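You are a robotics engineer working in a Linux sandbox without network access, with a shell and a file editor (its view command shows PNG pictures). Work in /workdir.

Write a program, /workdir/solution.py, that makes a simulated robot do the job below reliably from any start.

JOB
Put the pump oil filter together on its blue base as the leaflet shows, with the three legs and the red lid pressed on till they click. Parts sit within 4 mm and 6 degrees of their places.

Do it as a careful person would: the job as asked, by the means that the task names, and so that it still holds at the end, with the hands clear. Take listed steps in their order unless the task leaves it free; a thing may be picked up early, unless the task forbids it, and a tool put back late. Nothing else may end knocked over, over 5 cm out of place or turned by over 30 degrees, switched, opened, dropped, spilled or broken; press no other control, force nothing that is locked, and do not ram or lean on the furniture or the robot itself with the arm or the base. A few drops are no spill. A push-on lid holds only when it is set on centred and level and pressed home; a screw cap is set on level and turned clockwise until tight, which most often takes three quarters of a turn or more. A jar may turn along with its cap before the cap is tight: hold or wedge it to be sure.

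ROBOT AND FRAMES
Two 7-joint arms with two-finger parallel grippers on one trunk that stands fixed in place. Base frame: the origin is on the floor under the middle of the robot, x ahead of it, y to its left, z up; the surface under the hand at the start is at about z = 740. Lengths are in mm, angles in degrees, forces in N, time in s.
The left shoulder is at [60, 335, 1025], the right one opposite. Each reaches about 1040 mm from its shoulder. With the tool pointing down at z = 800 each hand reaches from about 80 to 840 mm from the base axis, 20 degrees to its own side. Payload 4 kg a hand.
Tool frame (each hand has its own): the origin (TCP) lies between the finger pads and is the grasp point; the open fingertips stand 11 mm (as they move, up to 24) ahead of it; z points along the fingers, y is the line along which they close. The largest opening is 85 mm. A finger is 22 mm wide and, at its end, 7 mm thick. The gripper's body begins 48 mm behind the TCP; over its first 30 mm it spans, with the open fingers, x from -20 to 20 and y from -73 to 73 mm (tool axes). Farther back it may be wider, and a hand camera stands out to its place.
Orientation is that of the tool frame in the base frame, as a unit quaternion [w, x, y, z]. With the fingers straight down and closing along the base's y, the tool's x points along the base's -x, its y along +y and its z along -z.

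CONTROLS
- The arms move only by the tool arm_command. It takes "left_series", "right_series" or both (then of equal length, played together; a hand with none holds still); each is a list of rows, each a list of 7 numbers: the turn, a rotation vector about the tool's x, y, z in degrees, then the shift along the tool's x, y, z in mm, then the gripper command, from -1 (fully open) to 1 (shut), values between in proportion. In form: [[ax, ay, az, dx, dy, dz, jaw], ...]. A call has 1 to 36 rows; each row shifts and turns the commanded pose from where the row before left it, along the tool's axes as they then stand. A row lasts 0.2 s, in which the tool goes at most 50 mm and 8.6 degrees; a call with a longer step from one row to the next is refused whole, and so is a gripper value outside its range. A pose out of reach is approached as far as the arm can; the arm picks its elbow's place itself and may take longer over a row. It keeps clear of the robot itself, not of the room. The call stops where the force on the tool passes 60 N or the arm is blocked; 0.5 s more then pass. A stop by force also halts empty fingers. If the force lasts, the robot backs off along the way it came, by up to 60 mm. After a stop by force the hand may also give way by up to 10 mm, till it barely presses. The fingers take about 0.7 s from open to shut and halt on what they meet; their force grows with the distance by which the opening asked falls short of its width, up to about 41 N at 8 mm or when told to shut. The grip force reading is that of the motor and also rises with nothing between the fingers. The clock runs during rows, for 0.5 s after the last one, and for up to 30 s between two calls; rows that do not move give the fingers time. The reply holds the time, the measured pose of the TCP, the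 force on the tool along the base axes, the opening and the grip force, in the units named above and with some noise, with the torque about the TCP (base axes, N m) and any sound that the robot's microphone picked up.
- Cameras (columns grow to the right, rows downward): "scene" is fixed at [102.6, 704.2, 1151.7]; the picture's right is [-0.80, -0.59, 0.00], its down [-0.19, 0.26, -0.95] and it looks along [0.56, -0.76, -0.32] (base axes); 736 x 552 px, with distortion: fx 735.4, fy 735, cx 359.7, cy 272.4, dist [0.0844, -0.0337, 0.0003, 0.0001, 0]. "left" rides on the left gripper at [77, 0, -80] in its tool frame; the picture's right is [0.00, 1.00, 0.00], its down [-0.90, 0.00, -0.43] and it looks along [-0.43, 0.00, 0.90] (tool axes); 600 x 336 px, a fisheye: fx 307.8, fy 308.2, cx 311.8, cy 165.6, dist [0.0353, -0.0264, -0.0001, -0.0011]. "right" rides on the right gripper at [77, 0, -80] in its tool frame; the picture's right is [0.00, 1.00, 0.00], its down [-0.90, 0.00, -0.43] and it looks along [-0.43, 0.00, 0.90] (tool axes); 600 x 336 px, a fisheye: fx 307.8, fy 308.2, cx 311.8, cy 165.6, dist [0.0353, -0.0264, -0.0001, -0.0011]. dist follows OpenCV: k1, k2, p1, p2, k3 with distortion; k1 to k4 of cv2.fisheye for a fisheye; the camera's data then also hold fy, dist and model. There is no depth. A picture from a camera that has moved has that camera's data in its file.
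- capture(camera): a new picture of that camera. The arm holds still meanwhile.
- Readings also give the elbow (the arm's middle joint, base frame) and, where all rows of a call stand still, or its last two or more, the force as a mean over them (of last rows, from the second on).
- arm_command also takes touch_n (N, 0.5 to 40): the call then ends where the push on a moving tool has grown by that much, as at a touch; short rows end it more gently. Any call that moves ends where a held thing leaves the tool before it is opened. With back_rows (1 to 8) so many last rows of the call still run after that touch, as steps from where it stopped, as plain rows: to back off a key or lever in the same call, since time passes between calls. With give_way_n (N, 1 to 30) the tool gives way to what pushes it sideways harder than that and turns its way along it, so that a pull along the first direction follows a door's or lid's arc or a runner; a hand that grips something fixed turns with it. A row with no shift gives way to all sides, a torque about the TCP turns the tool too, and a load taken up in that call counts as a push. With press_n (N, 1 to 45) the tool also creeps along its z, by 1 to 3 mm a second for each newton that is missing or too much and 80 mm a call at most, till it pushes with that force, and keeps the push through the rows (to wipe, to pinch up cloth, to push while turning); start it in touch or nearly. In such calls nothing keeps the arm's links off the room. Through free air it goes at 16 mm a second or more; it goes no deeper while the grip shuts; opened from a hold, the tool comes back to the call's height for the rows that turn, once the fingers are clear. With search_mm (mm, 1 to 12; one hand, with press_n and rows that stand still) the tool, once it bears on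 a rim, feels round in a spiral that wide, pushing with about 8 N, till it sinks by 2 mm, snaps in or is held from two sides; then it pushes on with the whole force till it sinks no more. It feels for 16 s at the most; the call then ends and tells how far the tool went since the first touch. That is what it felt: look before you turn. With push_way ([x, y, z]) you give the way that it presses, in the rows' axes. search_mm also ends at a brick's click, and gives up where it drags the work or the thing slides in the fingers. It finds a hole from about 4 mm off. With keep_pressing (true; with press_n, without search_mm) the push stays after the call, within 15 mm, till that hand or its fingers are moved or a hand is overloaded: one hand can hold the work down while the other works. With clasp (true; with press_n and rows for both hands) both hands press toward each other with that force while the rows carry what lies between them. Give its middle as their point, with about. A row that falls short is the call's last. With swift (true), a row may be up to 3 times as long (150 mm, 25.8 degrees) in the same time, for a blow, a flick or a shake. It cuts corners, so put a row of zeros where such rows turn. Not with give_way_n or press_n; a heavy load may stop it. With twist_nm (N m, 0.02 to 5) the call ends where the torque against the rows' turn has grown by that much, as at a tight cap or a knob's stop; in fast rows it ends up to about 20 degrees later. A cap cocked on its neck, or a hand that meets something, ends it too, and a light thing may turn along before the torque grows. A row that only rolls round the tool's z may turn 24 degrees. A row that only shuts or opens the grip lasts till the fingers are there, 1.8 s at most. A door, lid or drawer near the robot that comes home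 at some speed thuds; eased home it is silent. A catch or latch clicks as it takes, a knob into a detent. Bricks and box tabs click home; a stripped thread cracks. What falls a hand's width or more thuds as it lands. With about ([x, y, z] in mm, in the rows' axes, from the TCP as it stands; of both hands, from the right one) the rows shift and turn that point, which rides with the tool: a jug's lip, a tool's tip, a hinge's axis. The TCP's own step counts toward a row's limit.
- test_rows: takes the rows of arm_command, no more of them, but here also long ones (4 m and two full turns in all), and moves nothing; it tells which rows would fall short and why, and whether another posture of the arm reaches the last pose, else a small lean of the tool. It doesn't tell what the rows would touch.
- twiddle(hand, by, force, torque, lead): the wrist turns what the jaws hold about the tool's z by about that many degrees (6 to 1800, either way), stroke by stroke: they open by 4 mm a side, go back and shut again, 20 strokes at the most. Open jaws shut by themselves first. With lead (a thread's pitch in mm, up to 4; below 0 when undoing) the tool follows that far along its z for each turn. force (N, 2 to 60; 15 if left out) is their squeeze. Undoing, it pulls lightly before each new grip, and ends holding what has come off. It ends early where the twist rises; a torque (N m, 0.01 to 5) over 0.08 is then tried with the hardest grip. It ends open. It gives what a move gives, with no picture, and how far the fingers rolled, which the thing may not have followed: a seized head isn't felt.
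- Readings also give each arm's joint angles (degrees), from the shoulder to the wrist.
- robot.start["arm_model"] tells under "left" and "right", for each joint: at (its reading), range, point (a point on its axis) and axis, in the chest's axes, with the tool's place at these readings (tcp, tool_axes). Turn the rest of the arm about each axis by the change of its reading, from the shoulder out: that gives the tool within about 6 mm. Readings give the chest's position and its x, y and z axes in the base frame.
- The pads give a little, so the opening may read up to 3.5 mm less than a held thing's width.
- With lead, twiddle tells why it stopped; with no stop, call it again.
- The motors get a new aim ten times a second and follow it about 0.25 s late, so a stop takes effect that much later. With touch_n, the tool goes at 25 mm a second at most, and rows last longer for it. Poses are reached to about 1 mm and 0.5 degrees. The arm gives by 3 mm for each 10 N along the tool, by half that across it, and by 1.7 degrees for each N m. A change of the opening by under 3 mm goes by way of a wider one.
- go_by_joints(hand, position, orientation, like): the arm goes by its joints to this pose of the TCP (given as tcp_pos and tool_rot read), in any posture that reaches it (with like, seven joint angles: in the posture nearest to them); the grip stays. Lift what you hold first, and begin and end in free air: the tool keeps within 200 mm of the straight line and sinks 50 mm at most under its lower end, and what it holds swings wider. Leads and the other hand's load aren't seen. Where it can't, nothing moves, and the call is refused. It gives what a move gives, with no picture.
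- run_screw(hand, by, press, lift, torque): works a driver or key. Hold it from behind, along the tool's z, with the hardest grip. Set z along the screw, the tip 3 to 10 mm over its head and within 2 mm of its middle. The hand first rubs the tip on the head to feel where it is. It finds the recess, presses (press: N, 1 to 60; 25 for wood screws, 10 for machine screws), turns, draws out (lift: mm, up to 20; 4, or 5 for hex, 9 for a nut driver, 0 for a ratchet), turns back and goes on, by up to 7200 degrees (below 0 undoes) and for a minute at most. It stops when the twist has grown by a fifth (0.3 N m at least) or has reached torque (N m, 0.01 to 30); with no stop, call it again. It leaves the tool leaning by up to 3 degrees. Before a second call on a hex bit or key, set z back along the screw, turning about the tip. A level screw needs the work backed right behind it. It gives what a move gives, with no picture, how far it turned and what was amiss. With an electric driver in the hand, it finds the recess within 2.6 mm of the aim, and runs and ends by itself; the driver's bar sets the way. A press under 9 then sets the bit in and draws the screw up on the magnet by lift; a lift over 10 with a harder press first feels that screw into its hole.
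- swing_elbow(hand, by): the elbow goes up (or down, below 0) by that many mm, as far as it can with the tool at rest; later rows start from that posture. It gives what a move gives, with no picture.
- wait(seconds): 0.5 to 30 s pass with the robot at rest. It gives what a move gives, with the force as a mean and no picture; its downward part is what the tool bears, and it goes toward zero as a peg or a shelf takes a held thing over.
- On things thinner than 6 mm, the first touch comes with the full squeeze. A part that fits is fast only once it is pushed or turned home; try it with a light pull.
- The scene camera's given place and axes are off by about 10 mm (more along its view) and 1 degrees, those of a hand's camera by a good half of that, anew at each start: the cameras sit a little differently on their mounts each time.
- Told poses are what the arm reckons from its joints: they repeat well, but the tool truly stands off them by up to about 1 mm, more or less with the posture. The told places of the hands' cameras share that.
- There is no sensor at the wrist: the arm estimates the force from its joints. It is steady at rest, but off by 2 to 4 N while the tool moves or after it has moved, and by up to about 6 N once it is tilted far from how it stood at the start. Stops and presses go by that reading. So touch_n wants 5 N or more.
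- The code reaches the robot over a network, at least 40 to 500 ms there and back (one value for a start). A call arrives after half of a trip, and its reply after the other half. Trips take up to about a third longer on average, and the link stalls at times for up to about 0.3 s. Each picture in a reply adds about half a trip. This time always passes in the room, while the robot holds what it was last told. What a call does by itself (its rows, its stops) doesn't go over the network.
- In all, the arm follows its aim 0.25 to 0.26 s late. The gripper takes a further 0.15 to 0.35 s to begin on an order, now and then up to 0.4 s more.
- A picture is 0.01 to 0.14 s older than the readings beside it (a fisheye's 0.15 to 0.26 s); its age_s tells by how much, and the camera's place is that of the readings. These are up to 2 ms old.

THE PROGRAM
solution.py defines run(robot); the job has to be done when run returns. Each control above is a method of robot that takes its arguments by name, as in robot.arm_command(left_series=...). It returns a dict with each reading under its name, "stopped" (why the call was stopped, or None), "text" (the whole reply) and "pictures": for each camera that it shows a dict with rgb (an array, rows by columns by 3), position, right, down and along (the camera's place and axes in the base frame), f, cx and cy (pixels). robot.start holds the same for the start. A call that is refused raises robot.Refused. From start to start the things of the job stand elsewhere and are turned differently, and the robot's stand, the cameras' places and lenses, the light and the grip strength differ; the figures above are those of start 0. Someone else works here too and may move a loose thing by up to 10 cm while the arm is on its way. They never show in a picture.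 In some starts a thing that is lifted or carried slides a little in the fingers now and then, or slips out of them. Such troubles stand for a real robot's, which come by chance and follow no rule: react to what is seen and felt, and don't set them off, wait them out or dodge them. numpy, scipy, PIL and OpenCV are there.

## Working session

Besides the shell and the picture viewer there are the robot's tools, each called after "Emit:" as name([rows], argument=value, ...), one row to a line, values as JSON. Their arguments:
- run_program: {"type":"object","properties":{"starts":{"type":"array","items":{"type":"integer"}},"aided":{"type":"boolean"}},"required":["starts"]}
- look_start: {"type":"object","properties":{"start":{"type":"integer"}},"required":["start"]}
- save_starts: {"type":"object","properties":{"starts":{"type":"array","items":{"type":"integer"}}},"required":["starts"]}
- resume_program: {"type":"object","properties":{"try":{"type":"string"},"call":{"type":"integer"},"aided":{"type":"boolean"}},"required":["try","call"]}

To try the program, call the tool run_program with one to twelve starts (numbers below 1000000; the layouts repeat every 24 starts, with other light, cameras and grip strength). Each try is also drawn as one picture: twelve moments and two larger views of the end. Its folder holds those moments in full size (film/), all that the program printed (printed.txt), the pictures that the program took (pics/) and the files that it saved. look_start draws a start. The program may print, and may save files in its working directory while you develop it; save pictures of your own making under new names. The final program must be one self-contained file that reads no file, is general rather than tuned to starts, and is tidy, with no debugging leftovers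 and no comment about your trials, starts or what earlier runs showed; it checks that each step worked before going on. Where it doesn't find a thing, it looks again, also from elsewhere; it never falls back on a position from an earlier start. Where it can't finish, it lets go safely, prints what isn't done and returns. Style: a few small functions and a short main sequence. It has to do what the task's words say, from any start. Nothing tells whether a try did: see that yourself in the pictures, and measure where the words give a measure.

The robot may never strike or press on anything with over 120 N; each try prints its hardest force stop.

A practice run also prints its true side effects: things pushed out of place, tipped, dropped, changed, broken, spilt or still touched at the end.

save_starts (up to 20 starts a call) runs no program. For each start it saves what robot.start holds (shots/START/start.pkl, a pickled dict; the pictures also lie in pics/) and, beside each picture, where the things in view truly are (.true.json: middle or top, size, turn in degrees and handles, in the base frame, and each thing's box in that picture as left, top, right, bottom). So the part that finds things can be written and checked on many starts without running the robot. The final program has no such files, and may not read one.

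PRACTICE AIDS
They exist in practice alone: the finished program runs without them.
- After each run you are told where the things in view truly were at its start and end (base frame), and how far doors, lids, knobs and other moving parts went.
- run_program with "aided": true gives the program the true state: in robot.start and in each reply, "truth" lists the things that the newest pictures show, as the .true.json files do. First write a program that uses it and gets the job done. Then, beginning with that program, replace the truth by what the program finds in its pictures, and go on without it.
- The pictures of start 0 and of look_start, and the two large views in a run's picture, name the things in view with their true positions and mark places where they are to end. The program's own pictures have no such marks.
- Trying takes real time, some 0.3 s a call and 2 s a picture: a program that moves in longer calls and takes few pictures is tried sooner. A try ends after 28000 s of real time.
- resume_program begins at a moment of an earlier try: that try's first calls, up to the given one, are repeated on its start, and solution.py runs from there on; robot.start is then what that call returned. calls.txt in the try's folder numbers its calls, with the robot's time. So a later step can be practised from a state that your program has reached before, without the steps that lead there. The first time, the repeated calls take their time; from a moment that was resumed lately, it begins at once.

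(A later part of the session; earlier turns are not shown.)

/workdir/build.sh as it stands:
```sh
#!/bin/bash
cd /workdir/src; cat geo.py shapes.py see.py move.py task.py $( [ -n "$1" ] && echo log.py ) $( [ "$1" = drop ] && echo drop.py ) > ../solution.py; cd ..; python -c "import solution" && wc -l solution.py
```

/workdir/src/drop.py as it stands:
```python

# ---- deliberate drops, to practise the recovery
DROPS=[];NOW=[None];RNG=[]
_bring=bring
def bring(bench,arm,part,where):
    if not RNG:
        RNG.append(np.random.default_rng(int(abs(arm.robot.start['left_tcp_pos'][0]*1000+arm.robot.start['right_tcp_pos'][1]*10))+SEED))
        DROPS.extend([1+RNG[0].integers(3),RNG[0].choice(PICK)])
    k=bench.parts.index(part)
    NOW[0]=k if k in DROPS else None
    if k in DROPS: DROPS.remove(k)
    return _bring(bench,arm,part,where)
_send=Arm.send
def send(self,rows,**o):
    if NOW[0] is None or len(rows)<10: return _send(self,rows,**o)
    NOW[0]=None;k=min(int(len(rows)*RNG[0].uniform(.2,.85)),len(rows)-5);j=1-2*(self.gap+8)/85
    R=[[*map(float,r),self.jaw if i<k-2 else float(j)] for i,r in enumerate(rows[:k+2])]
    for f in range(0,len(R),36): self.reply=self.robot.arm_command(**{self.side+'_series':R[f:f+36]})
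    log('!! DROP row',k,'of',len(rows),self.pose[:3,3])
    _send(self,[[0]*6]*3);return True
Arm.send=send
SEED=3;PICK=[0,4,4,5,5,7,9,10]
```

Emit:
run_program(starts=[101,109,62,63,64,65,66,67,68,69,70,71], aided=true)

```text
start 101: the program ran to its end; ended at 471 s after 204 calls; force stops 0; side effects: none; picture: runs/024_start101/film.png
truly, at the start (base frame, mm): filter base middle [705.0, 33.0, 753.0], turned -14.0 degrees; catch beaker middle [719.0, 310.0, 779.0], turned 107.0 degrees; cup bracket middle [445.0, 60.0, 744.0], turned -41.0 degrees; filter cup middle [685.0, -150.0, 783.0], turned -127.0 degrees; brass strainer middle [690.0, 218.0, 745.0], turned 74.0 degrees; paper cartridge middle [579.0, -124.0, 766.0], turned -119.0 degrees; spreader disc middle [705.0, -285.0, 745.0], turned -172.0 degrees; oil funnel middle [571.0, 347.0, 768.0], turned 52.0 degrees; stand leg middle [781.0, 330.0, 813.0], turned 90.0 degrees; stand leg middle [781.0, 285.0, 813.0], turned 90.0 degrees; stand leg middle [781.0, 240.0, 813.0], turned 90.0 degrees; filter lid middle [587.0, -241.0, 754.0], turned -156.0 degrees; tall rotor middle [626.0, -400.0, 752.0], turned -90.0 degrees; tall stator middle [576.0, -500.0, 752.0], turned -90.0 degrees; short rotor middle [726.0, -400.0, 748.0], turned -90.0 degrees; short stator middle [676.0, -500.0, 748.0], turned -90.0 degrees
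truly, at the end (base frame, mm): filter base middle [705.0, 33.0, 753.0], turned -14.0 degrees; catch beaker middle [703.0, 18.0, 790.0], turned 100.0 degrees; cup bracket middle [707.0, 36.0, 861.0], turned -14.0 degrees; filter cup middle [703.0, 20.0, 886.0], turned -130.0 degrees; brass strainer middle [703.0, 19.0, 852.0], turned 74.0 degrees; paper cartridge middle [704.0, 19.0, 883.0], turned -134.0 degrees; spreader disc middle [703.0, 19.0, 914.0], turned -122.0 degrees; oil funnel middle [703.0, 20.0, 957.0], turned 14.0 degrees; stand leg middle [641.0, 6.0, 812.0], turned 89.0 degrees; stand leg middle [716.0, 79.0, 812.0], turned 81.0 degrees; stand leg middle [750.0, -20.0, 812.0], turned 42.0 degrees; filter lid middle [703.0, 20.0, 934.0], turned -127.0 degrees; tall stator middle [576.0, -500.0, 752.0], turned -90.0 degrees; tall rotor middle [626.0, -400.0, 752.0], turned -90.0 degrees; end cover middle [571.0, -660.0, 749.0], turned -90.0 degrees; short stator middle [676.0, -500.0, 748.0], turned -90.0 degrees
204: The filter is put together.

start 109: the program ran to its end; ended at 678 s after 258 calls; force stops 0; side effects: none; picture: runs/024_start109/film.png
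truly, at the start (base frame, mm): filter base middle [496.0, 129.0, 753.0], turned 166.0 degrees; catch beaker middle [648.0, 353.0, 779.0], turned 28.0 degrees; cup bracket middle [491.0, 348.0, 744.0], turned -35.0 degrees; filter cup middle [679.0, -107.0, 783.0], turned -4.0 degrees; brass strainer middle [701.0, 133.0, 745.0], turned -1.0 degrees; paper cartridge middle [500.0, -29.0, 766.0], turned -14.0 degrees; spreader disc middle [572.0, -231.0, 745.0], turned -138.0 degrees; oil funnel middle [634.0, 10.0, 768.0], turned 77.0 degrees; stand leg middle [731.0, 380.0, 813.0], turned 90.0 degrees; stand leg middle [731.0, 335.0, 813.0], turned 90.0 degrees; stand leg middle [731.0, 290.0, 813.0], turned 90.0 degrees; filter lid middle [564.0, -145.0, 754.0], turned 3.0 degrees; tall rotor middle [576.0, -350.0, 752.0], turned -90.0 degrees; short rotor middle [676.0, -350.0, 748.0], turned -90.0 degrees; tall stator middle [526.0, -450.0, 752.0], turned -90.0 degrees
truly, at the end (base frame, mm): filter base middle [496.0, 129.0, 753.0], turned 166.0 degrees; catch beaker middle [500.0, 143.0, 790.0], turned 31.0 degrees; cup bracket middle [495.0, 125.0, 861.0], turned 166.0 degrees; filter cup middle [501.0, 143.0, 886.0], turned 42.0 degrees; paper cartridge middle [501.0, 142.0, 883.0], turned -18.0 degrees; spreader disc middle [501.0, 142.0, 914.0], turned -127.0 degrees; oil funnel middle [501.0, 142.0, 957.0], turned 76.0 degrees; stand leg middle [560.0, 155.0, 812.0], turned 80.0 degrees; stand leg middle [484.0, 83.0, 812.0], turned 107.0 degrees; stand leg middle [452.0, 183.0, 812.0], turned 50.0 degrees; filter lid middle [501.0, 143.0, 934.0], turned 2.0 degrees; tall stator middle [526.0, -450.0, 752.0], turned -90.0 degrees; tall rotor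 middle [576.0, -350.0, 752.0], turned -90.0 degrees; end cover middle [521.0, -610.0, 749.0], turned -90.0 degrees; short stator middle [626.0, -450.0, 748.0], turned -90.0 degrees; short rotor middle [676.0, -350.0, 748.0], turned -90.0 degrees
136: the strainer slipped out
162: the strainer slipped out
258: The filter is put together.

start 62: the program ran to its end; ended at 552 s after 245 calls; force stops 0; side effects: none; picture: runs/024_start62/film.png
truly, at the start (base frame, mm): filter base middle [665.0, 52.0, 753.0], turned 64.0 degrees; catch beaker middle [739.0, 446.0, 779.0], turned 94.0 degrees; cup bracket middle [550.0, 274.0, 744.0], turned 176.0 degrees; filter cup middle [517.0, 86.0, 783.0], turned 104.0 degrees; brass strainer middle [557.0, -316.0, 745.0], turned -131.0 degrees; paper cartridge middle [402.0, -135.0, 766.0], turned -167.0 degrees; spreader disc middle [695.0, -210.0, 745.0], turned -138.0 degrees; oil funnel middle [480.0, 305.0, 757.0], turned 45.0 degrees; stand leg middle [731.0, 330.0, 813.0], turned 90.0 degrees; stand leg middle [731.0, 285.0, 813.0], turned 90.0 degrees; stand leg middle [731.0, 240.0, 813.0], turned 90.0 degrees; filter lid middle [502.0, -66.0, 754.0], turned -107.0 degrees; tall rotor middle [576.0, -400.0, 752.0], turned -90.0 degrees
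truly, at the end (base frame, mm): filter base middle [665.0, 52.0, 753.0], turned 64.0 degrees; catch beaker middle [680.0, 46.0, 790.0], turned 87.0 degrees; cup bracket middle [663.0, 53.0, 861.0], turned 64.0 degrees; filter cup middle [680.0, 45.0, 886.0], turned 104.0 degrees; brass strainer middle [679.0, 47.0, 852.0], turned -77.0 degrees; paper cartridge middle [680.0, 44.0, 883.0], turned -153.0 degrees; spreader disc middle [680.0, 45.0, 914.0], turned -116.0 degrees; oil funnel middle [681.0, 46.0, 957.0], turned -117.0 degrees; stand leg middle [678.0, -16.0, 812.0], turned 77.0 degrees; stand leg middle [623.0, 73.0, 812.0], turned 78.0 degrees; stand leg middle [726.0, 85.0, 812.0], turned 67.0 degrees; filter lid middle [680.0, 45.0, 934.0], turned -116.0 degrees; tall stator middle [526.0, -500.0, 752.0], turned -90.0 degrees; tall rotor middle [576.0, -400.0, 752.0], turned -90.0 degrees; short stator middle [626.0, -500.0, 748.0], turned -90.0 degrees; end cover middle [521.0, -660.0, 749.0], turned -90.0 degrees
147: the strainer is not between the fingers
245: The filter is put together.

start 63: the program ran to its end; ended at 581 s after 208 calls; force stops 0; side effects: none; picture: runs/024_start63/film.png
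truly, at the start (base frame, mm): filter base middle [690.0, -47.0, 753.0], turned 0.0 degrees; catch beaker middle [633.0, 261.0, 779.0], turned -169.0 degrees; cup bracket middle [475.0, 98.0, 744.0], turned 179.0 degrees; filter cup middle [686.0, -278.0, 783.0], turned 85.0 degrees; brass strainer middle [511.0, -141.0, 745.0], turned -5.0 degrees; paper cartridge middle [645.0, -178.0, 766.0], turned 124.0 degrees; spreader disc middle [411.0, -58.0, 745.0], turned -144.0 degrees; oil funnel middle [474.0, 77.0, 777.0], turned 142.0 degrees; stand leg middle [731.0, 280.0, 813.0], turned 90.0 degrees; stand leg middle [731.0, 235.0, 813.0], turned 90.0 degrees; stand leg middle [731.0, 190.0, 813.0], turned 90.0 degrees; filter lid middle [549.0, -276.0, 754.0], turned 64.0 degrees; tall rotor middle [576.0, -450.0, 752.0], turned -90.0 degrees; tall stator middle [526.0, -550.0, 752.0], turned -90.0 degrees; short rotor middle [676.0, -450.0, 748.0], turned -90.0 degrees; filter leaflet middle [878.0, -6.0, 873.0], turned -90.0 degrees
truly, at the end (base frame, mm): filter base middle [691.0, -47.0, 753.0], turned 0.0 degrees; catch beaker middle [691.0, -62.0, 790.0], turned -165.0 degrees; cup bracket middle [691.0, -44.0, 861.0], turned 0.0 degrees; filter cup middle [691.0, -62.0, 886.0], turned 85.0 degrees; brass strainer middle [692.0, -62.0, 852.0], turned 69.0 degrees; paper cartridge middle [692.0, -63.0, 883.0], turned 132.0 degrees; spreader disc middle [691.0, -63.0, 914.0], turned -145.0 degrees; oil funnel middle [691.0, -63.0, 957.0], turned 144.0 degrees; stand leg middle [634.0, -87.0, 812.0], turned 77.0 degrees; stand leg middle [691.0, 0.0, 812.0], turned 52.0 degrees; stand leg middle [746.0, -88.0, 812.0], turned 57.0 degrees; filter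 lid middle [691.0, -62.0, 934.0], turned 71.0 degrees; tall stator middle [526.0, -550.0, 752.0], turned -90.0 degrees; tall rotor middle [576.0, -450.0, 752.0], turned -90.0 degrees; short stator middle [626.0, -550.0, 748.0], turned -90.0 degrees; short rotor middle [676.0, -450.0, 748.0], turned -90.0 degrees
208: The filter is put together.

start 64: the program ran to its end; ended at 466 s after 197 calls; force stops 0; side effects: none; picture: runs/024_start64/film.png
truly, at the start (base frame, mm): filter base middle [649.0, -96.0, 753.0], turned 5.0 degrees; catch beaker middle [593.0, 271.0, 779.0], turned 73.0 degrees; cup bracket middle [470.0, 42.0, 744.0], turned 89.0 degrees; filter cup middle [726.0, -335.0, 783.0], turned 153.0 degrees; brass strainer middle [426.0, -128.0, 745.0], turned -59.0 degrees; paper cartridge middle [365.0, -255.0, 766.0], turned -126.0 degrees; spreader disc middle [638.0, -257.0, 745.0], turned -27.0 degrees; oil funnel middle [621.0, 116.0, 768.0], turned 136.0 degrees; stand leg middle [731.0, 230.0, 813.0], turned 90.0 degrees; stand leg middle [731.0, 185.0, 813.0], turned 90.0 degrees; stand leg middle [731.0, 140.0, 813.0], turned 90.0 degrees; filter lid middle [526.0, -256.0, 754.0], turned -179.0 degrees; tall rotor middle [576.0, -500.0, 752.0], turned -90.0 degrees; short rotor middle [676.0, -500.0, 748.0], turned -90.0 degrees; tall stator middle [526.0, -600.0, 752.0], turned -90.0 degrees; short stator middle [626.0, -600.0, 748.0], turned -90.0 degrees
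truly, at the end (base frame, mm): filter base middle [649.0, -97.0, 753.0], turned 5.0 degrees; catch beaker middle [651.0, -112.0, 790.0], turned 75.0 degrees; cup bracket middle [650.0, -94.0, 861.0], turned 5.0 degrees; filter cup middle [652.0, -111.0, 886.0], turned 153.0 degrees; brass strainer middle [651.0, -110.0, 852.0], turned -50.0 degrees; paper cartridge middle [653.0, -110.0, 883.0], turned -124.0 degrees; spreader disc middle [653.0, -110.0, 914.0], turned -34.0 degrees; oil funnel middle [653.0, -111.0, 957.0], turned 140.0 degrees; stand leg middle [597.0, -142.0, 812.0], turned 88.0 degrees; stand leg middle [645.0, -50.0, 812.0], turned 94.0 degrees; stand leg middle [708.0, -133.0, 812.0], turned 46.0 degrees; filter lid middle [652.0, -111.0, 934.0], turned -165.0 degrees; tall rotor middle [576.0, -500.0, 752.0], turned -90.0 degrees; tall stator middle [526.0, -600.0, 752.0], turned -90.0 degrees; short stator middle [626.0, -600.0, 748.0], turned -90.0 degrees; short rotor middle [676.0, -500.0, 748.0], turned -90.0 degrees
197: The filter is put together.

start 65: the program ran to its end; ended at 478 s after 220 calls; force stops 0; side effects: none; picture: runs/024_start65/film.png
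truly, at the start (base frame, mm): filter base middle [601.0, 27.0, 753.0], turned 180.0 degrees; catch beaker middle [724.0, 390.0, 779.0], turned -128.0 degrees; cup bracket middle [577.0, 191.0, 744.0], turned 167.0 degrees; filter cup middle [664.0, -118.0, 783.0], turned -84.0 degrees; brass strainer middle [616.0, -268.0, 745.0], turned 133.0 degrees; paper cartridge middle [433.0, -272.0, 766.0], turned 19.0 degrees; spreader disc middle [699.0, -247.0, 745.0], turned 56.0 degrees; oil funnel middle [440.0, 143.0, 768.0], turned -122.0 degrees; stand leg middle [731.0, 280.0, 813.0], turned 90.0 degrees; stand leg middle [731.0, 235.0, 813.0], turned 90.0 degrees; stand leg middle [731.0, 190.0, 813.0], turned 90.0 degrees; filter lid middle [433.0, -77.0, 754.0], turned -151.0 degrees; tall rotor middle [576.0, -450.0, 752.0], turned -90.0 degrees; short rotor middle [676.0, -450.0, 748.0], turned -90.0 degrees; tall stator middle [526.0, -550.0, 752.0], turned -90.0 degrees; short stator middle [626.0, -550.0, 748.0], turned -90.0 degrees
truly, at the end (base frame, mm): filter base middle [601.0, 27.0, 753.0], turned 180.0 degrees; catch beaker middle [601.0, 42.0, 790.0], turned -128.0 degrees; cup bracket middle [601.0, 23.0, 861.0], turned 179.0 degrees; filter cup middle [602.0, 40.0, 886.0], turned -84.0 degrees; brass strainer middle [603.0, 41.0, 852.0], turned 143.0 degrees; paper cartridge middle [602.0, 40.0, 883.0], turned 22.0 degrees; spreader disc middle [602.0, 40.0, 914.0], turned 52.0 degrees; oil funnel middle [603.0, 40.0, 957.0], turned -117.0 degrees; stand leg middle [657.0, 67.0, 812.0], turned 82.0 degrees; stand leg middle [601.0, -20.0, 812.0], turned 90.0 degrees; stand leg middle [545.0, 68.0, 812.0], turned 88.0 degrees; filter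 lid middle [602.0, 40.0, 934.0], turned -149.0 degrees; tall stator middle [526.0, -550.0, 752.0], turned -90.0 degrees; tall rotor middle [576.0, -450.0, 752.0], turned -90.0 degrees; short stator middle [626.0, -550.0, 748.0], turned -90.0 degrees; short rotor middle [676.0, -450.0, 748.0], turned -90.0 degrees
172: the lid is not where it was
220: The filter is put together.

start 66: the program ran to its end; ended at 526 s after 236 calls; force stops 0; side effects: none; picture: runs/024_start66/film.png
truly, at the start (base frame, mm): filter base middle [643.0, -12.0, 753.0], turned -109.0 degrees; catch beaker middle [468.0, 274.0, 779.0], turned -55.0 degrees; cup bracket middle [403.0, 117.0, 744.0], turned 147.0 degrees; filter cup middle [451.0, -38.0, 783.0], turned -95.0 degrees; brass strainer middle [600.0, -357.0, 745.0], turned 124.0 degrees; paper cartridge middle [627.0, -237.0, 766.0], turned 82.0 degrees; spreader disc middle [728.0, -224.0, 745.0], turned -143.0 degrees; oil funnel middle [440.0, 187.0, 757.0], turned 148.0 degrees; stand leg middle [731.0, 280.0, 813.0], turned 90.0 degrees; stand leg middle [731.0, 235.0, 813.0], turned 90.0 degrees; stand leg middle [731.0, 190.0, 813.0], turned 90.0 degrees; filter lid middle [474.0, -222.0, 754.0], turned 9.0 degrees; filter leaflet middle [862.0, 63.0, 873.0], turned -91.0 degrees
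truly, at the end (base frame, mm): filter base middle [643.0, -12.0, 753.0], turned -109.0 degrees; catch beaker middle [629.0, -7.0, 790.0], turned -58.0 degrees; cup bracket middle [646.0, -12.0, 861.0], turned -109.0 degrees; filter cup middle [630.0, -6.0, 886.0], turned -96.0 degrees; brass strainer middle [630.0, -7.0, 852.0], turned 127.0 degrees; paper cartridge middle [630.0, -6.0, 883.0], turned 84.0 degrees; spreader disc middle [631.0, -6.0, 914.0], turned -146.0 degrees; oil funnel middle [631.0, -6.0, 957.0], turned 88.0 degrees; stand leg middle [622.0, 54.0, 812.0], turned 90.0 degrees; stand leg middle [687.0, -27.0, 812.0], turned 98.0 degrees; stand leg middle [586.0, -52.0, 812.0], turned 82.0 degrees; filter lid middle [630.0, -6.0, 934.0], turned 12.0 degrees; tall stator middle [526.0, -550.0, 752.0], turned -90.0 degrees; tall rotor middle [576.0, -450.0, 752.0], turned -90.0 degrees; short stator middle [626.0, -550.0, 748.0], turned -90.0 degrees; short rotor middle [676.0, -450.0, 748.0], turned -90.0 degrees
38: the beaker is not where it was
236: The filter is put together.

start 67: the program ran to its end; ended at 573 s after 260 calls; force stops 0; side effects: none; picture: runs/024_start67/film.png
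truly, at the start (base frame, mm): filter base middle [679.0, -111.0, 753.0], turned -4.0 degrees; catch beaker middle [708.0, 263.0, 779.0], turned 7.0 degrees; cup bracket middle [483.0, 65.0, 744.0], turned 129.0 degrees; filter cup middle [503.0, -407.0, 783.0], turned 12.0 degrees; brass strainer middle [798.0, -408.0, 745.0], turned -26.0 degrees; paper cartridge middle [611.0, -249.0, 766.0], turned -100.0 degrees; spreader disc middle [450.0, -300.0, 745.0], turned 33.0 degrees; oil funnel middle [671.0, 170.0, 768.0], turned -115.0 degrees; stand leg middle [731.0, 180.0, 813.0], turned 90.0 degrees; stand leg middle [731.0, 135.0, 813.0], turned 90.0 degrees; stand leg middle [731.0, 90.0, 813.0], turned 90.0 degrees; filter lid middle [517.0, -150.0, 754.0], turned 50.0 degrees; tall rotor middle [576.0, -550.0, 752.0], turned -90.0 degrees; tall stator middle [526.0, -650.0, 752.0], turned -90.0 degrees; short rotor middle [676.0, -550.0, 748.0], turned -90.0 degrees; short stator middle [626.0, -650.0, 748.0], turned -90.0 degrees
truly, at the end (base frame, mm): filter base middle [679.0, -111.0, 753.0], turned -4.0 degrees; catch beaker middle [679.0, -126.0, 790.0], turned -30.0 degrees; cup bracket middle [680.0, -108.0, 861.0], turned -4.0 degrees; filter cup middle [680.0, -125.0, 886.0], turned 22.0 degrees; brass strainer middle [680.0, -125.0, 852.0], turned -24.0 degrees; paper cartridge middle [681.0, -126.0, 883.0], turned -88.0 degrees; oil funnel middle [681.0, -125.0, 957.0], turned -120.0 degrees; stand leg middle [621.0, -148.0, 812.0], turned 87.0 degrees; stand leg middle [683.0, -64.0, 812.0], turned 75.0 degrees; stand leg middle [732.0, -156.0, 812.0], turned 123.0 degrees; tall rotor middle [576.0, -550.0, 752.0], turned -90.0 degrees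; tall stator middle [526.0, -650.0, 752.0], turned -90.0 degrees; short rotor middle [676.0, -550.0, 748.0], turned -90.0 degrees; short stator middle [626.0, -650.0, 748.0], turned -90.0 degrees
125: the cup slipped out
164: the strainer slipped out
260: The filter is put together.

start 68: the program ran to its end; ended at 445 s after 200 calls; force stops 0; side effects: none; picture: runs/024_start68/film.png
truly, at the start (base frame, mm): filter base middle [626.0, 9.0, 753.0], turned -93.0 degrees; catch beaker middle [866.0, 184.0, 779.0], turned -101.0 degrees; cup bracket middle [446.0, 1.0, 744.0], turned -171.0 degrees; filter cup middle [459.0, -154.0, 783.0], turned -155.0 degrees; brass strainer middle [512.0, -368.0, 745.0], turned 72.0 degrees; paper cartridge middle [724.0, -211.0, 766.0], turned -98.0 degrees; spreader disc middle [615.0, -345.0, 745.0], turned -18.0 degrees; oil funnel middle [502.0, 135.0, 768.0], turned -11.0 degrees; stand leg middle [731.0, 180.0, 813.0], turned 90.0 degrees; stand leg middle [731.0, 135.0, 813.0], turned 90.0 degrees; stand leg middle [731.0, 90.0, 813.0], turned 90.0 degrees; filter lid middle [646.0, -227.0, 754.0], turned -84.0 degrees; tall rotor middle [576.0, -550.0, 752.0], turned -90.0 degrees
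truly, at the end (base frame, mm): filter base middle [626.0, 9.0, 753.0], turned -93.0 degrees; catch beaker middle [611.0, 10.0, 790.0], turned -102.0 degrees; cup bracket middle [629.0, 8.0, 861.0], turned -93.0 degrees; filter cup middle [611.0, 8.0, 886.0], turned -150.0 degrees; paper cartridge middle [610.0, 9.0, 883.0], turned -97.0 degrees; spreader disc middle [609.0, 8.0, 914.0], turned 23.0 degrees; oil funnel middle [611.0, 8.0, 957.0], turned -12.0 degrees; stand leg middle [587.0, 67.0, 812.0], turned 92.0 degrees; stand leg middle [673.0, 7.0, 812.0], turned 80.0 degrees; stand leg middle [582.0, -45.0, 812.0], turned 115.0 degrees; filter lid middle [611.0, 8.0, 934.0], turned -78.0 degrees; tall rotor middle [576.0, -550.0, 752.0], turned -90.0 degrees; tall stator middle [526.0, -650.0, 752.0], turned -90.0 degrees; short rotor middle [676.0, -550.0, 748.0], turned -90.0 degrees; short stator middle [626.0, -650.0, 748.0], turned -90.0 degrees
200: The filter is put together.

start 69: the program ran to its end; ended at 526 s after 228 calls; force stops 0; side effects: none; picture: runs/024_start69/film.png
truly, at the start (base frame, mm): filter base middle [691.0, 40.0, 753.0], turned -90.0 degrees; catch beaker middle [735.0, 393.0, 779.0], turned 65.0 degrees; cup bracket middle [536.0, 244.0, 744.0], turned -11.0 degrees; filter cup middle [675.0, -260.0, 783.0], turned 102.0 degrees; brass strainer middle [445.0, 37.0, 745.0], turned 165.0 degrees; paper cartridge middle [502.0, -95.0, 766.0], turned -142.0 degrees; spreader disc middle [530.0, -270.0, 745.0], turned 8.0 degrees; oil funnel middle [574.0, -7.0, 768.0], turned 20.0 degrees; stand leg middle [781.0, 330.0, 813.0], turned 90.0 degrees; stand leg middle [781.0, 285.0, 813.0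], turned 90.0 degrees; stand leg middle [781.0, 240.0, 813.0], turned 90.0 degrees; filter lid middle [683.0, -121.0, 754.0], turned 82.0 degrees; tall rotor middle [626.0, -400.0, 752.0], turned -90.0 degrees; tall stator middle [576.0, -500.0, 752.0], turned -90.0 degrees; short rotor middle [726.0, -400.0, 748.0], turned -90.0 degrees; short stator middle [676.0, -500.0, 748.0], turned -90.0 degrees
truly, at the end (base frame, mm): filter base middle [691.0, 40.0, 753.0], turned -90.0 degrees; catch beaker middle [677.0, 40.0, 790.0], turned 46.0 degrees; cup bracket middle [695.0, 40.0, 861.0], turned -90.0 degrees; filter cup middle [678.0, 40.0, 886.0], turned 99.0 degrees; brass strainer middle [677.0, 40.0, 852.0], turned 175.0 degrees; paper cartridge middle [679.0, 39.0, 883.0], turned -139.0 degrees; spreader disc middle [679.0, 39.0, 914.0], turned 2.0 degrees; oil funnel middle [679.0, 39.0, 957.0], turned 27.0 degrees; stand leg middle [650.0, 96.0, 812.0], turned 71.0 degrees; stand leg middle [738.0, 40.0, 812.0], turned 83.0 degrees; stand leg middle [650.0, -16.0, 812.0], turned 84.0 degrees; filter lid middle [678.0, 40.0, 934.0], turned 85.0 degrees; tall stator middle [576.0, -500.0, 752.0], turned -90.0 degrees; tall rotor middle [626.0, -400.0, 752.0], turned -90.0 degrees; end cover middle [571.0, -660.0, 749.0], turned -90.0 degrees; short stator middle [676.0, -500.0, 748.0], turned -90.0 degrees
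43: the beaker slipped out
228: The filter is put together.

start 70: the program ran to its end; ended at 465 s after 203 calls; force stops 0; side effects: none; picture: runs/024_start70/film.png
truly, at the start (base frame, mm): filter base middle [487.0, -174.0, 753.0], turned -159.0 degrees; catch beaker middle [618.0, 346.0, 779.0], turned 147.0 degrees; cup bracket middle [638.0, 163.0, 744.0], turned 94.0 degrees; filter cup middle [705.0, -203.0, 783.0], turned -114.0 degrees; brass strainer middle [762.0, -348.0, 745.0], turned 152.0 degrees; paper cartridge middle [697.0, 11.0, 766.0], turned -74.0 degrees; spreader disc middle [604.0, 12.0, 745.0], turned -104.0 degrees; oil funnel middle [447.0, 21.0, 768.0], turned -47.0 degrees; stand leg middle [731.0, 280.0, 813.0], turned 90.0 degrees; stand leg middle [731.0, 235.0, 813.0], turned 90.0 degrees; stand leg middle [731.0, 190.0, 813.0], turned 90.0 degrees; filter lid middle [725.0, -99.0, 754.0], turned 27.0 degrees; tall rotor middle [576.0, -450.0, 752.0], turned -90.0 degrees; short rotor middle [676.0, -450.0, 748.0], turned -90.0 degrees; tall stator middle [526.0, -550.0, 752.0], turned -90.0 degrees; short stator middle [626.0, -550.0, 748.0], turned -90.0 degrees
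truly, at the end (base frame, mm): filter base middle [487.0, -174.0, 753.0], turned -158.0 degrees; catch beaker middle [482.0, -161.0, 790.0], turned 138.0 degrees; cup bracket middle [488.0, -177.0, 861.0], turned -159.0 degrees; filter cup middle [482.0, -160.0, 886.0], turned -112.0 degrees; brass strainer middle [482.0, -160.0, 852.0], turned 165.0 degrees; paper cartridge middle [483.0, -160.0, 883.0], turned -66.0 degrees; spreader disc middle [483.0, -160.0, 914.0], turned -96.0 degrees; oil funnel middle [481.0, -160.0, 957.0], turned -44.0 degrees; stand leg middle [524.0, -116.0, 812.0], turned 91.0 degrees; stand leg middle [504.0, -218.0, 812.0], turned 15.0 degrees; stand leg middle [419.0, -157.0, 812.0], turned 93.0 degrees; filter lid middle [482.0, -160.0, 934.0], turned 39.0 degrees; tall stator middle [526.0, -550.0, 752.0], turned -90.0 degrees; tall rotor middle [576.0, -450.0, 752.0], turned -90.0 degrees; short stator middle [626.0, -550.0, 748.0], turned -90.0 degrees; short rotor middle [676.0, -450.0, 748.0], turned -90.0 degrees
203: The filter is put together.

start 71: the program ran to its end; ended at 586 s after 220 calls; force stops 0; side effects: none; picture: runs/024_start71/film.png
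truly, at the start (base frame, mm): filter base middle [673.0, -80.0, 753.0], turned -79.0 degrees; catch beaker middle [632.0, 137.0, 779.0], turned 93.0 degrees; cup bracket middle [380.0, 34.0, 744.0], turned 14.0 degrees; filter cup middle [518.0, -61.0, 783.0], turned -56.0 degrees; brass strainer middle [503.0, -265.0, 745.0], turned -167.0 degrees; paper cartridge middle [699.0, -317.0, 766.0], turned -143.0 degrees; spreader disc middle [709.0, -228.0, 745.0], turned -6.0 degrees; oil funnel middle [575.0, 286.0, 768.0], turned -60.0 degrees; stand leg middle [731.0, 230.0, 813.0], turned 90.0 degrees; stand leg middle [731.0, 185.0, 813.0], turned 90.0 degrees; stand leg middle [731.0, 140.0, 813.0], turned 90.0 degrees; filter lid middle [486.0, -388.0, 754.0], turned -73.0 degrees; tall rotor middle [576.0, -500.0, 752.0], turned -90.0 degrees; short rotor middle [676.0, -500.0, 748.0], turned -90.0 degrees; tall stator middle [526.0, -600.0, 752.0], turned -90.0 degrees
truly, at the end (base frame, mm): filter base middle [673.0, -80.0, 753.0], turned -79.0 degrees; catch beaker middle [659.0, -83.0, 790.0], turned 95.0 degrees; cup bracket middle [677.0, -79.0, 861.0], turned -79.0 degrees; filter cup middle [660.0, -83.0, 886.0], turned -52.0 degrees; brass strainer middle [659.0, -83.0, 852.0], turned -164.0 degrees; paper cartridge middle [660.0, -84.0, 883.0], turned -145.0 degrees; spreader disc middle [660.0, -84.0, 914.0], turned -1.0 degrees; oil funnel middle [660.0, -84.0, 957.0], turned -110.0 degrees; stand leg middle [623.0, -32.0, 812.0], turned 91.0 degrees; stand leg middle [719.0, -71.0, 812.0], turned 49.0 degrees; stand leg middle [643.0, -142.0, 812.0], turned 51.0 degrees; filter lid middle [660.0, -83.0, 934.0], turned -67.0 degrees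; tall rotor middle [576.0, -500.0, 752.0], turned -90.0 degrees; tall stator middle [526.0, -600.0, 752.0], turned -90.0 degrees; short stator middle [626.0, -600.0, 748.0], turned -90.0 degrees; short rotor middle [676.0, -500.0, 748.0], turned -90.0 degrees
98: the bracket is not between the fingers
220: The filter is put together.
```

View /workdir/runs/024_start67/film.png

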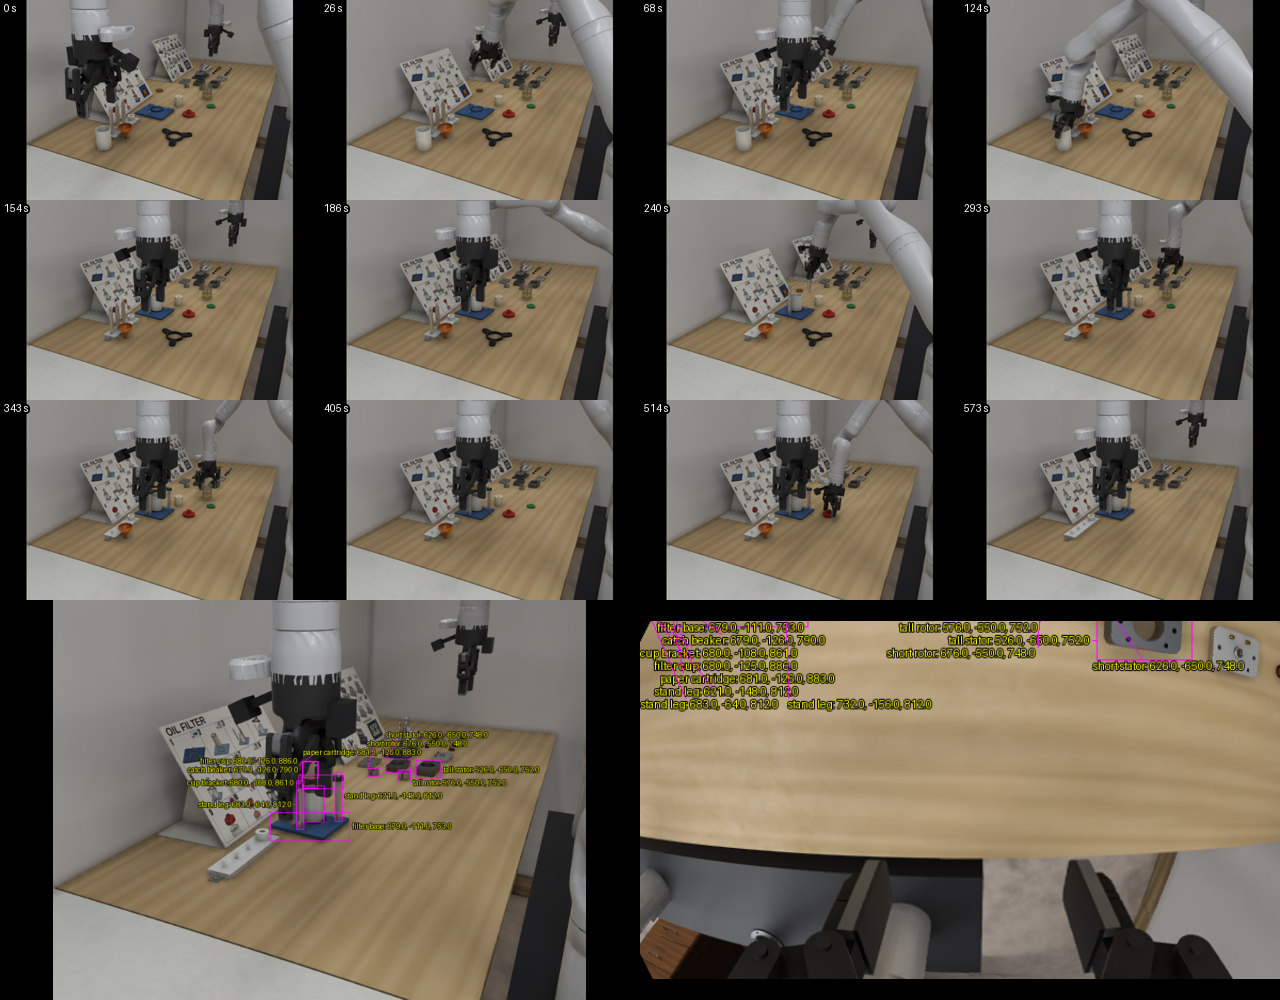

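```bash
cd /workdir && for r in runs/024_start*; do echo "$(basename $r) snaps=$(grep -c snap $r/log.txt) $(grep -E 'INSPECT' $r/log.txt | grep -E 'leg|lid' | awk '{print $5$6}' | tr '\n' ' ')"; done; grep -E "INSPECT|snap" runs/024_start67/log.txt | tail -5 | cut -c1-220
```

```text
024_start101 snaps=4 TrueTrue TrueTrue TrueTrue TrueTrue 
024_start109 snaps=4 TrueTrue TrueTrue TrueTrue TrueTrue 
024_start62 snaps=4 TrueTrue TrueTrue TrueTrue TrueTrue 
024_start63 snaps=4 TrueTrue TrueTrue TrueTrue TrueTrue 
024_start64 snaps=4 TrueTrue TrueTrue TrueTrue TrueTrue 
024_start65 snaps=4 TrueTrue TrueTrue TrueTrue TrueTrue 
024_start66 snaps=4 TrueTrue TrueTrue TrueTrue TrueTrue 
024_start67 snaps=4 TrueTrue TrueTrue TrueTrue TrueTrue 
024_start68 snaps=4 TrueTrue TrueTrue TrueTrue TrueTrue 
024_start69 snaps=4 TrueTrue TrueTrue TrueTrue TrueTrue 
024_start70 snaps=4 TrueTrue TrueTrue TrueTrue TrueTrue 
024_start71 snaps=4 TrueTrue TrueTrue TrueTrue TrueTrue 
209  468.8 INSPECT None True False cartridge@[ 680.1 -125.3  857.5] t0.2 ERR[0.1 0.8 0.5] t0 off [ 1.2 -0.4 -0.4]
229  504.9 INSPECT None True False spreader@[ 678.  -125.6  910.2] t0.1 ERR[0.  1.4 1.2] t0 off [-1.3 -1.   0.3]
239  531.9   r shift.press 16 {'touch_n': 35} [ 677.5 -126.3  940.2] F [-6.8 -5.6 29.2] gap 59.6 q [  7  48 -21  57  13  70  20]  snap
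244  537.3 INSPECT None True True lid@[ 679.1 -124.1  920.7] t0.3 ERR[-0.9  0.9  0.5] t0 off [-0.7 -0.3 -0.2]
258  567.8 INSPECT None True False funnel@[ 679.9 -124.1  929.2] t0.1 ERR[-1.1  0.8  0.2] t0 off [ 0.5  0.1 -0.5]
```

```bash
cd /workdir && ./build.sh && cp solution.py tmp/clean_v2.py && awk 'length>120' solution.py | wc -l && grep -nE "open\(|pickle|truth|debug|TODO|start [0-9]|trial" solution.py; python -m pyflakes solution.py 2>/dev/null; diff tmp/clean_v1.py solution.py
```

```text
1242 solution.py
0
179c179
<              strainer=(-.4, .11, .57, .4, .08, .18), cartridge=(-.03, -.05, -.08, .25, .03, .06),
---
>              strainer=(-.4, .11, .57, .4, .08, .18), cartridge=(.14, -.08, -.14, .27, .04, .07),
181a182,183
> # Pale flanks take on the table's colour; at these heights such a part shows its own from above.
> FACES = dict(leg=105.8, cartridge=52.2, beaker=10)
206c208
<     return lifted(circle(6), 105.8) if name == 'leg' and abs(T[2, 2]) > 0.5 else CORES[name][:60]
---
>     return lifted(circle(6), FACES['leg']) if name == 'leg' and abs(T[2, 2]) > 0.5 else CORES[name][:60]
410c412,413
<     P = np.dstack([grid, np.full(grid.shape[:2], at(rest, swatch(name, rest))[:, 2].mean())])
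---
>     level = at(rest, (0, 0, FACES[name])) if name in FACES and tilt == 0 else middle(name, rest)
>     P = np.dstack([grid, np.full(grid.shape[:2], level[2])])
533,534c536,538
<     """Whether a like part is already known to be there."""
<     return any(other == name and norm((middle(name, O) - middle(name, T))[:2]) < 12 for other, O in others)
---
>     """Whether a like part, or the beaker, which other pale parts resemble, is already known to be there."""
>     alike = [middle(other, O) for other, O in others if other in (name, 'beaker')]
>     return any(norm((place - middle(name, T)) * (1, 1, 0.5)) < 12 for place in alike)
863c867
<     def miss(self):
---
>     def miss(self, how='is not where it was'):
866c870
<         raise Mishap(f'the {self.name} is not where it was')
---
>         raise Mishap(f'the {self.name} {how}')
939c943
<         if not self.clutter.any():
---
>         if not self.clutter.any() or any(self.clutter[cells(middle(*thing))] for thing in self.things()):
959,960c963,964
<         for looks, enough in ((news, FAIR), (views, LIKELY)):
<             fit, T = detect(part.name, looks, others, self.clutter + part.not_at) if looks else (0, None)
---
>         for looks, barred, enough in ((news, 1, FAIR), (views, 1, LIKELY), (views, 0, SURE)):
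>             fit, T = detect(part.name, looks, others, barred * self.clutter + part.not_at) if looks else (0, None)
1083c1087
<         raise Mishap(f'there is no way to take the {part.name}')
---
>         part.miss('cannot be taken where it seems to be')
```

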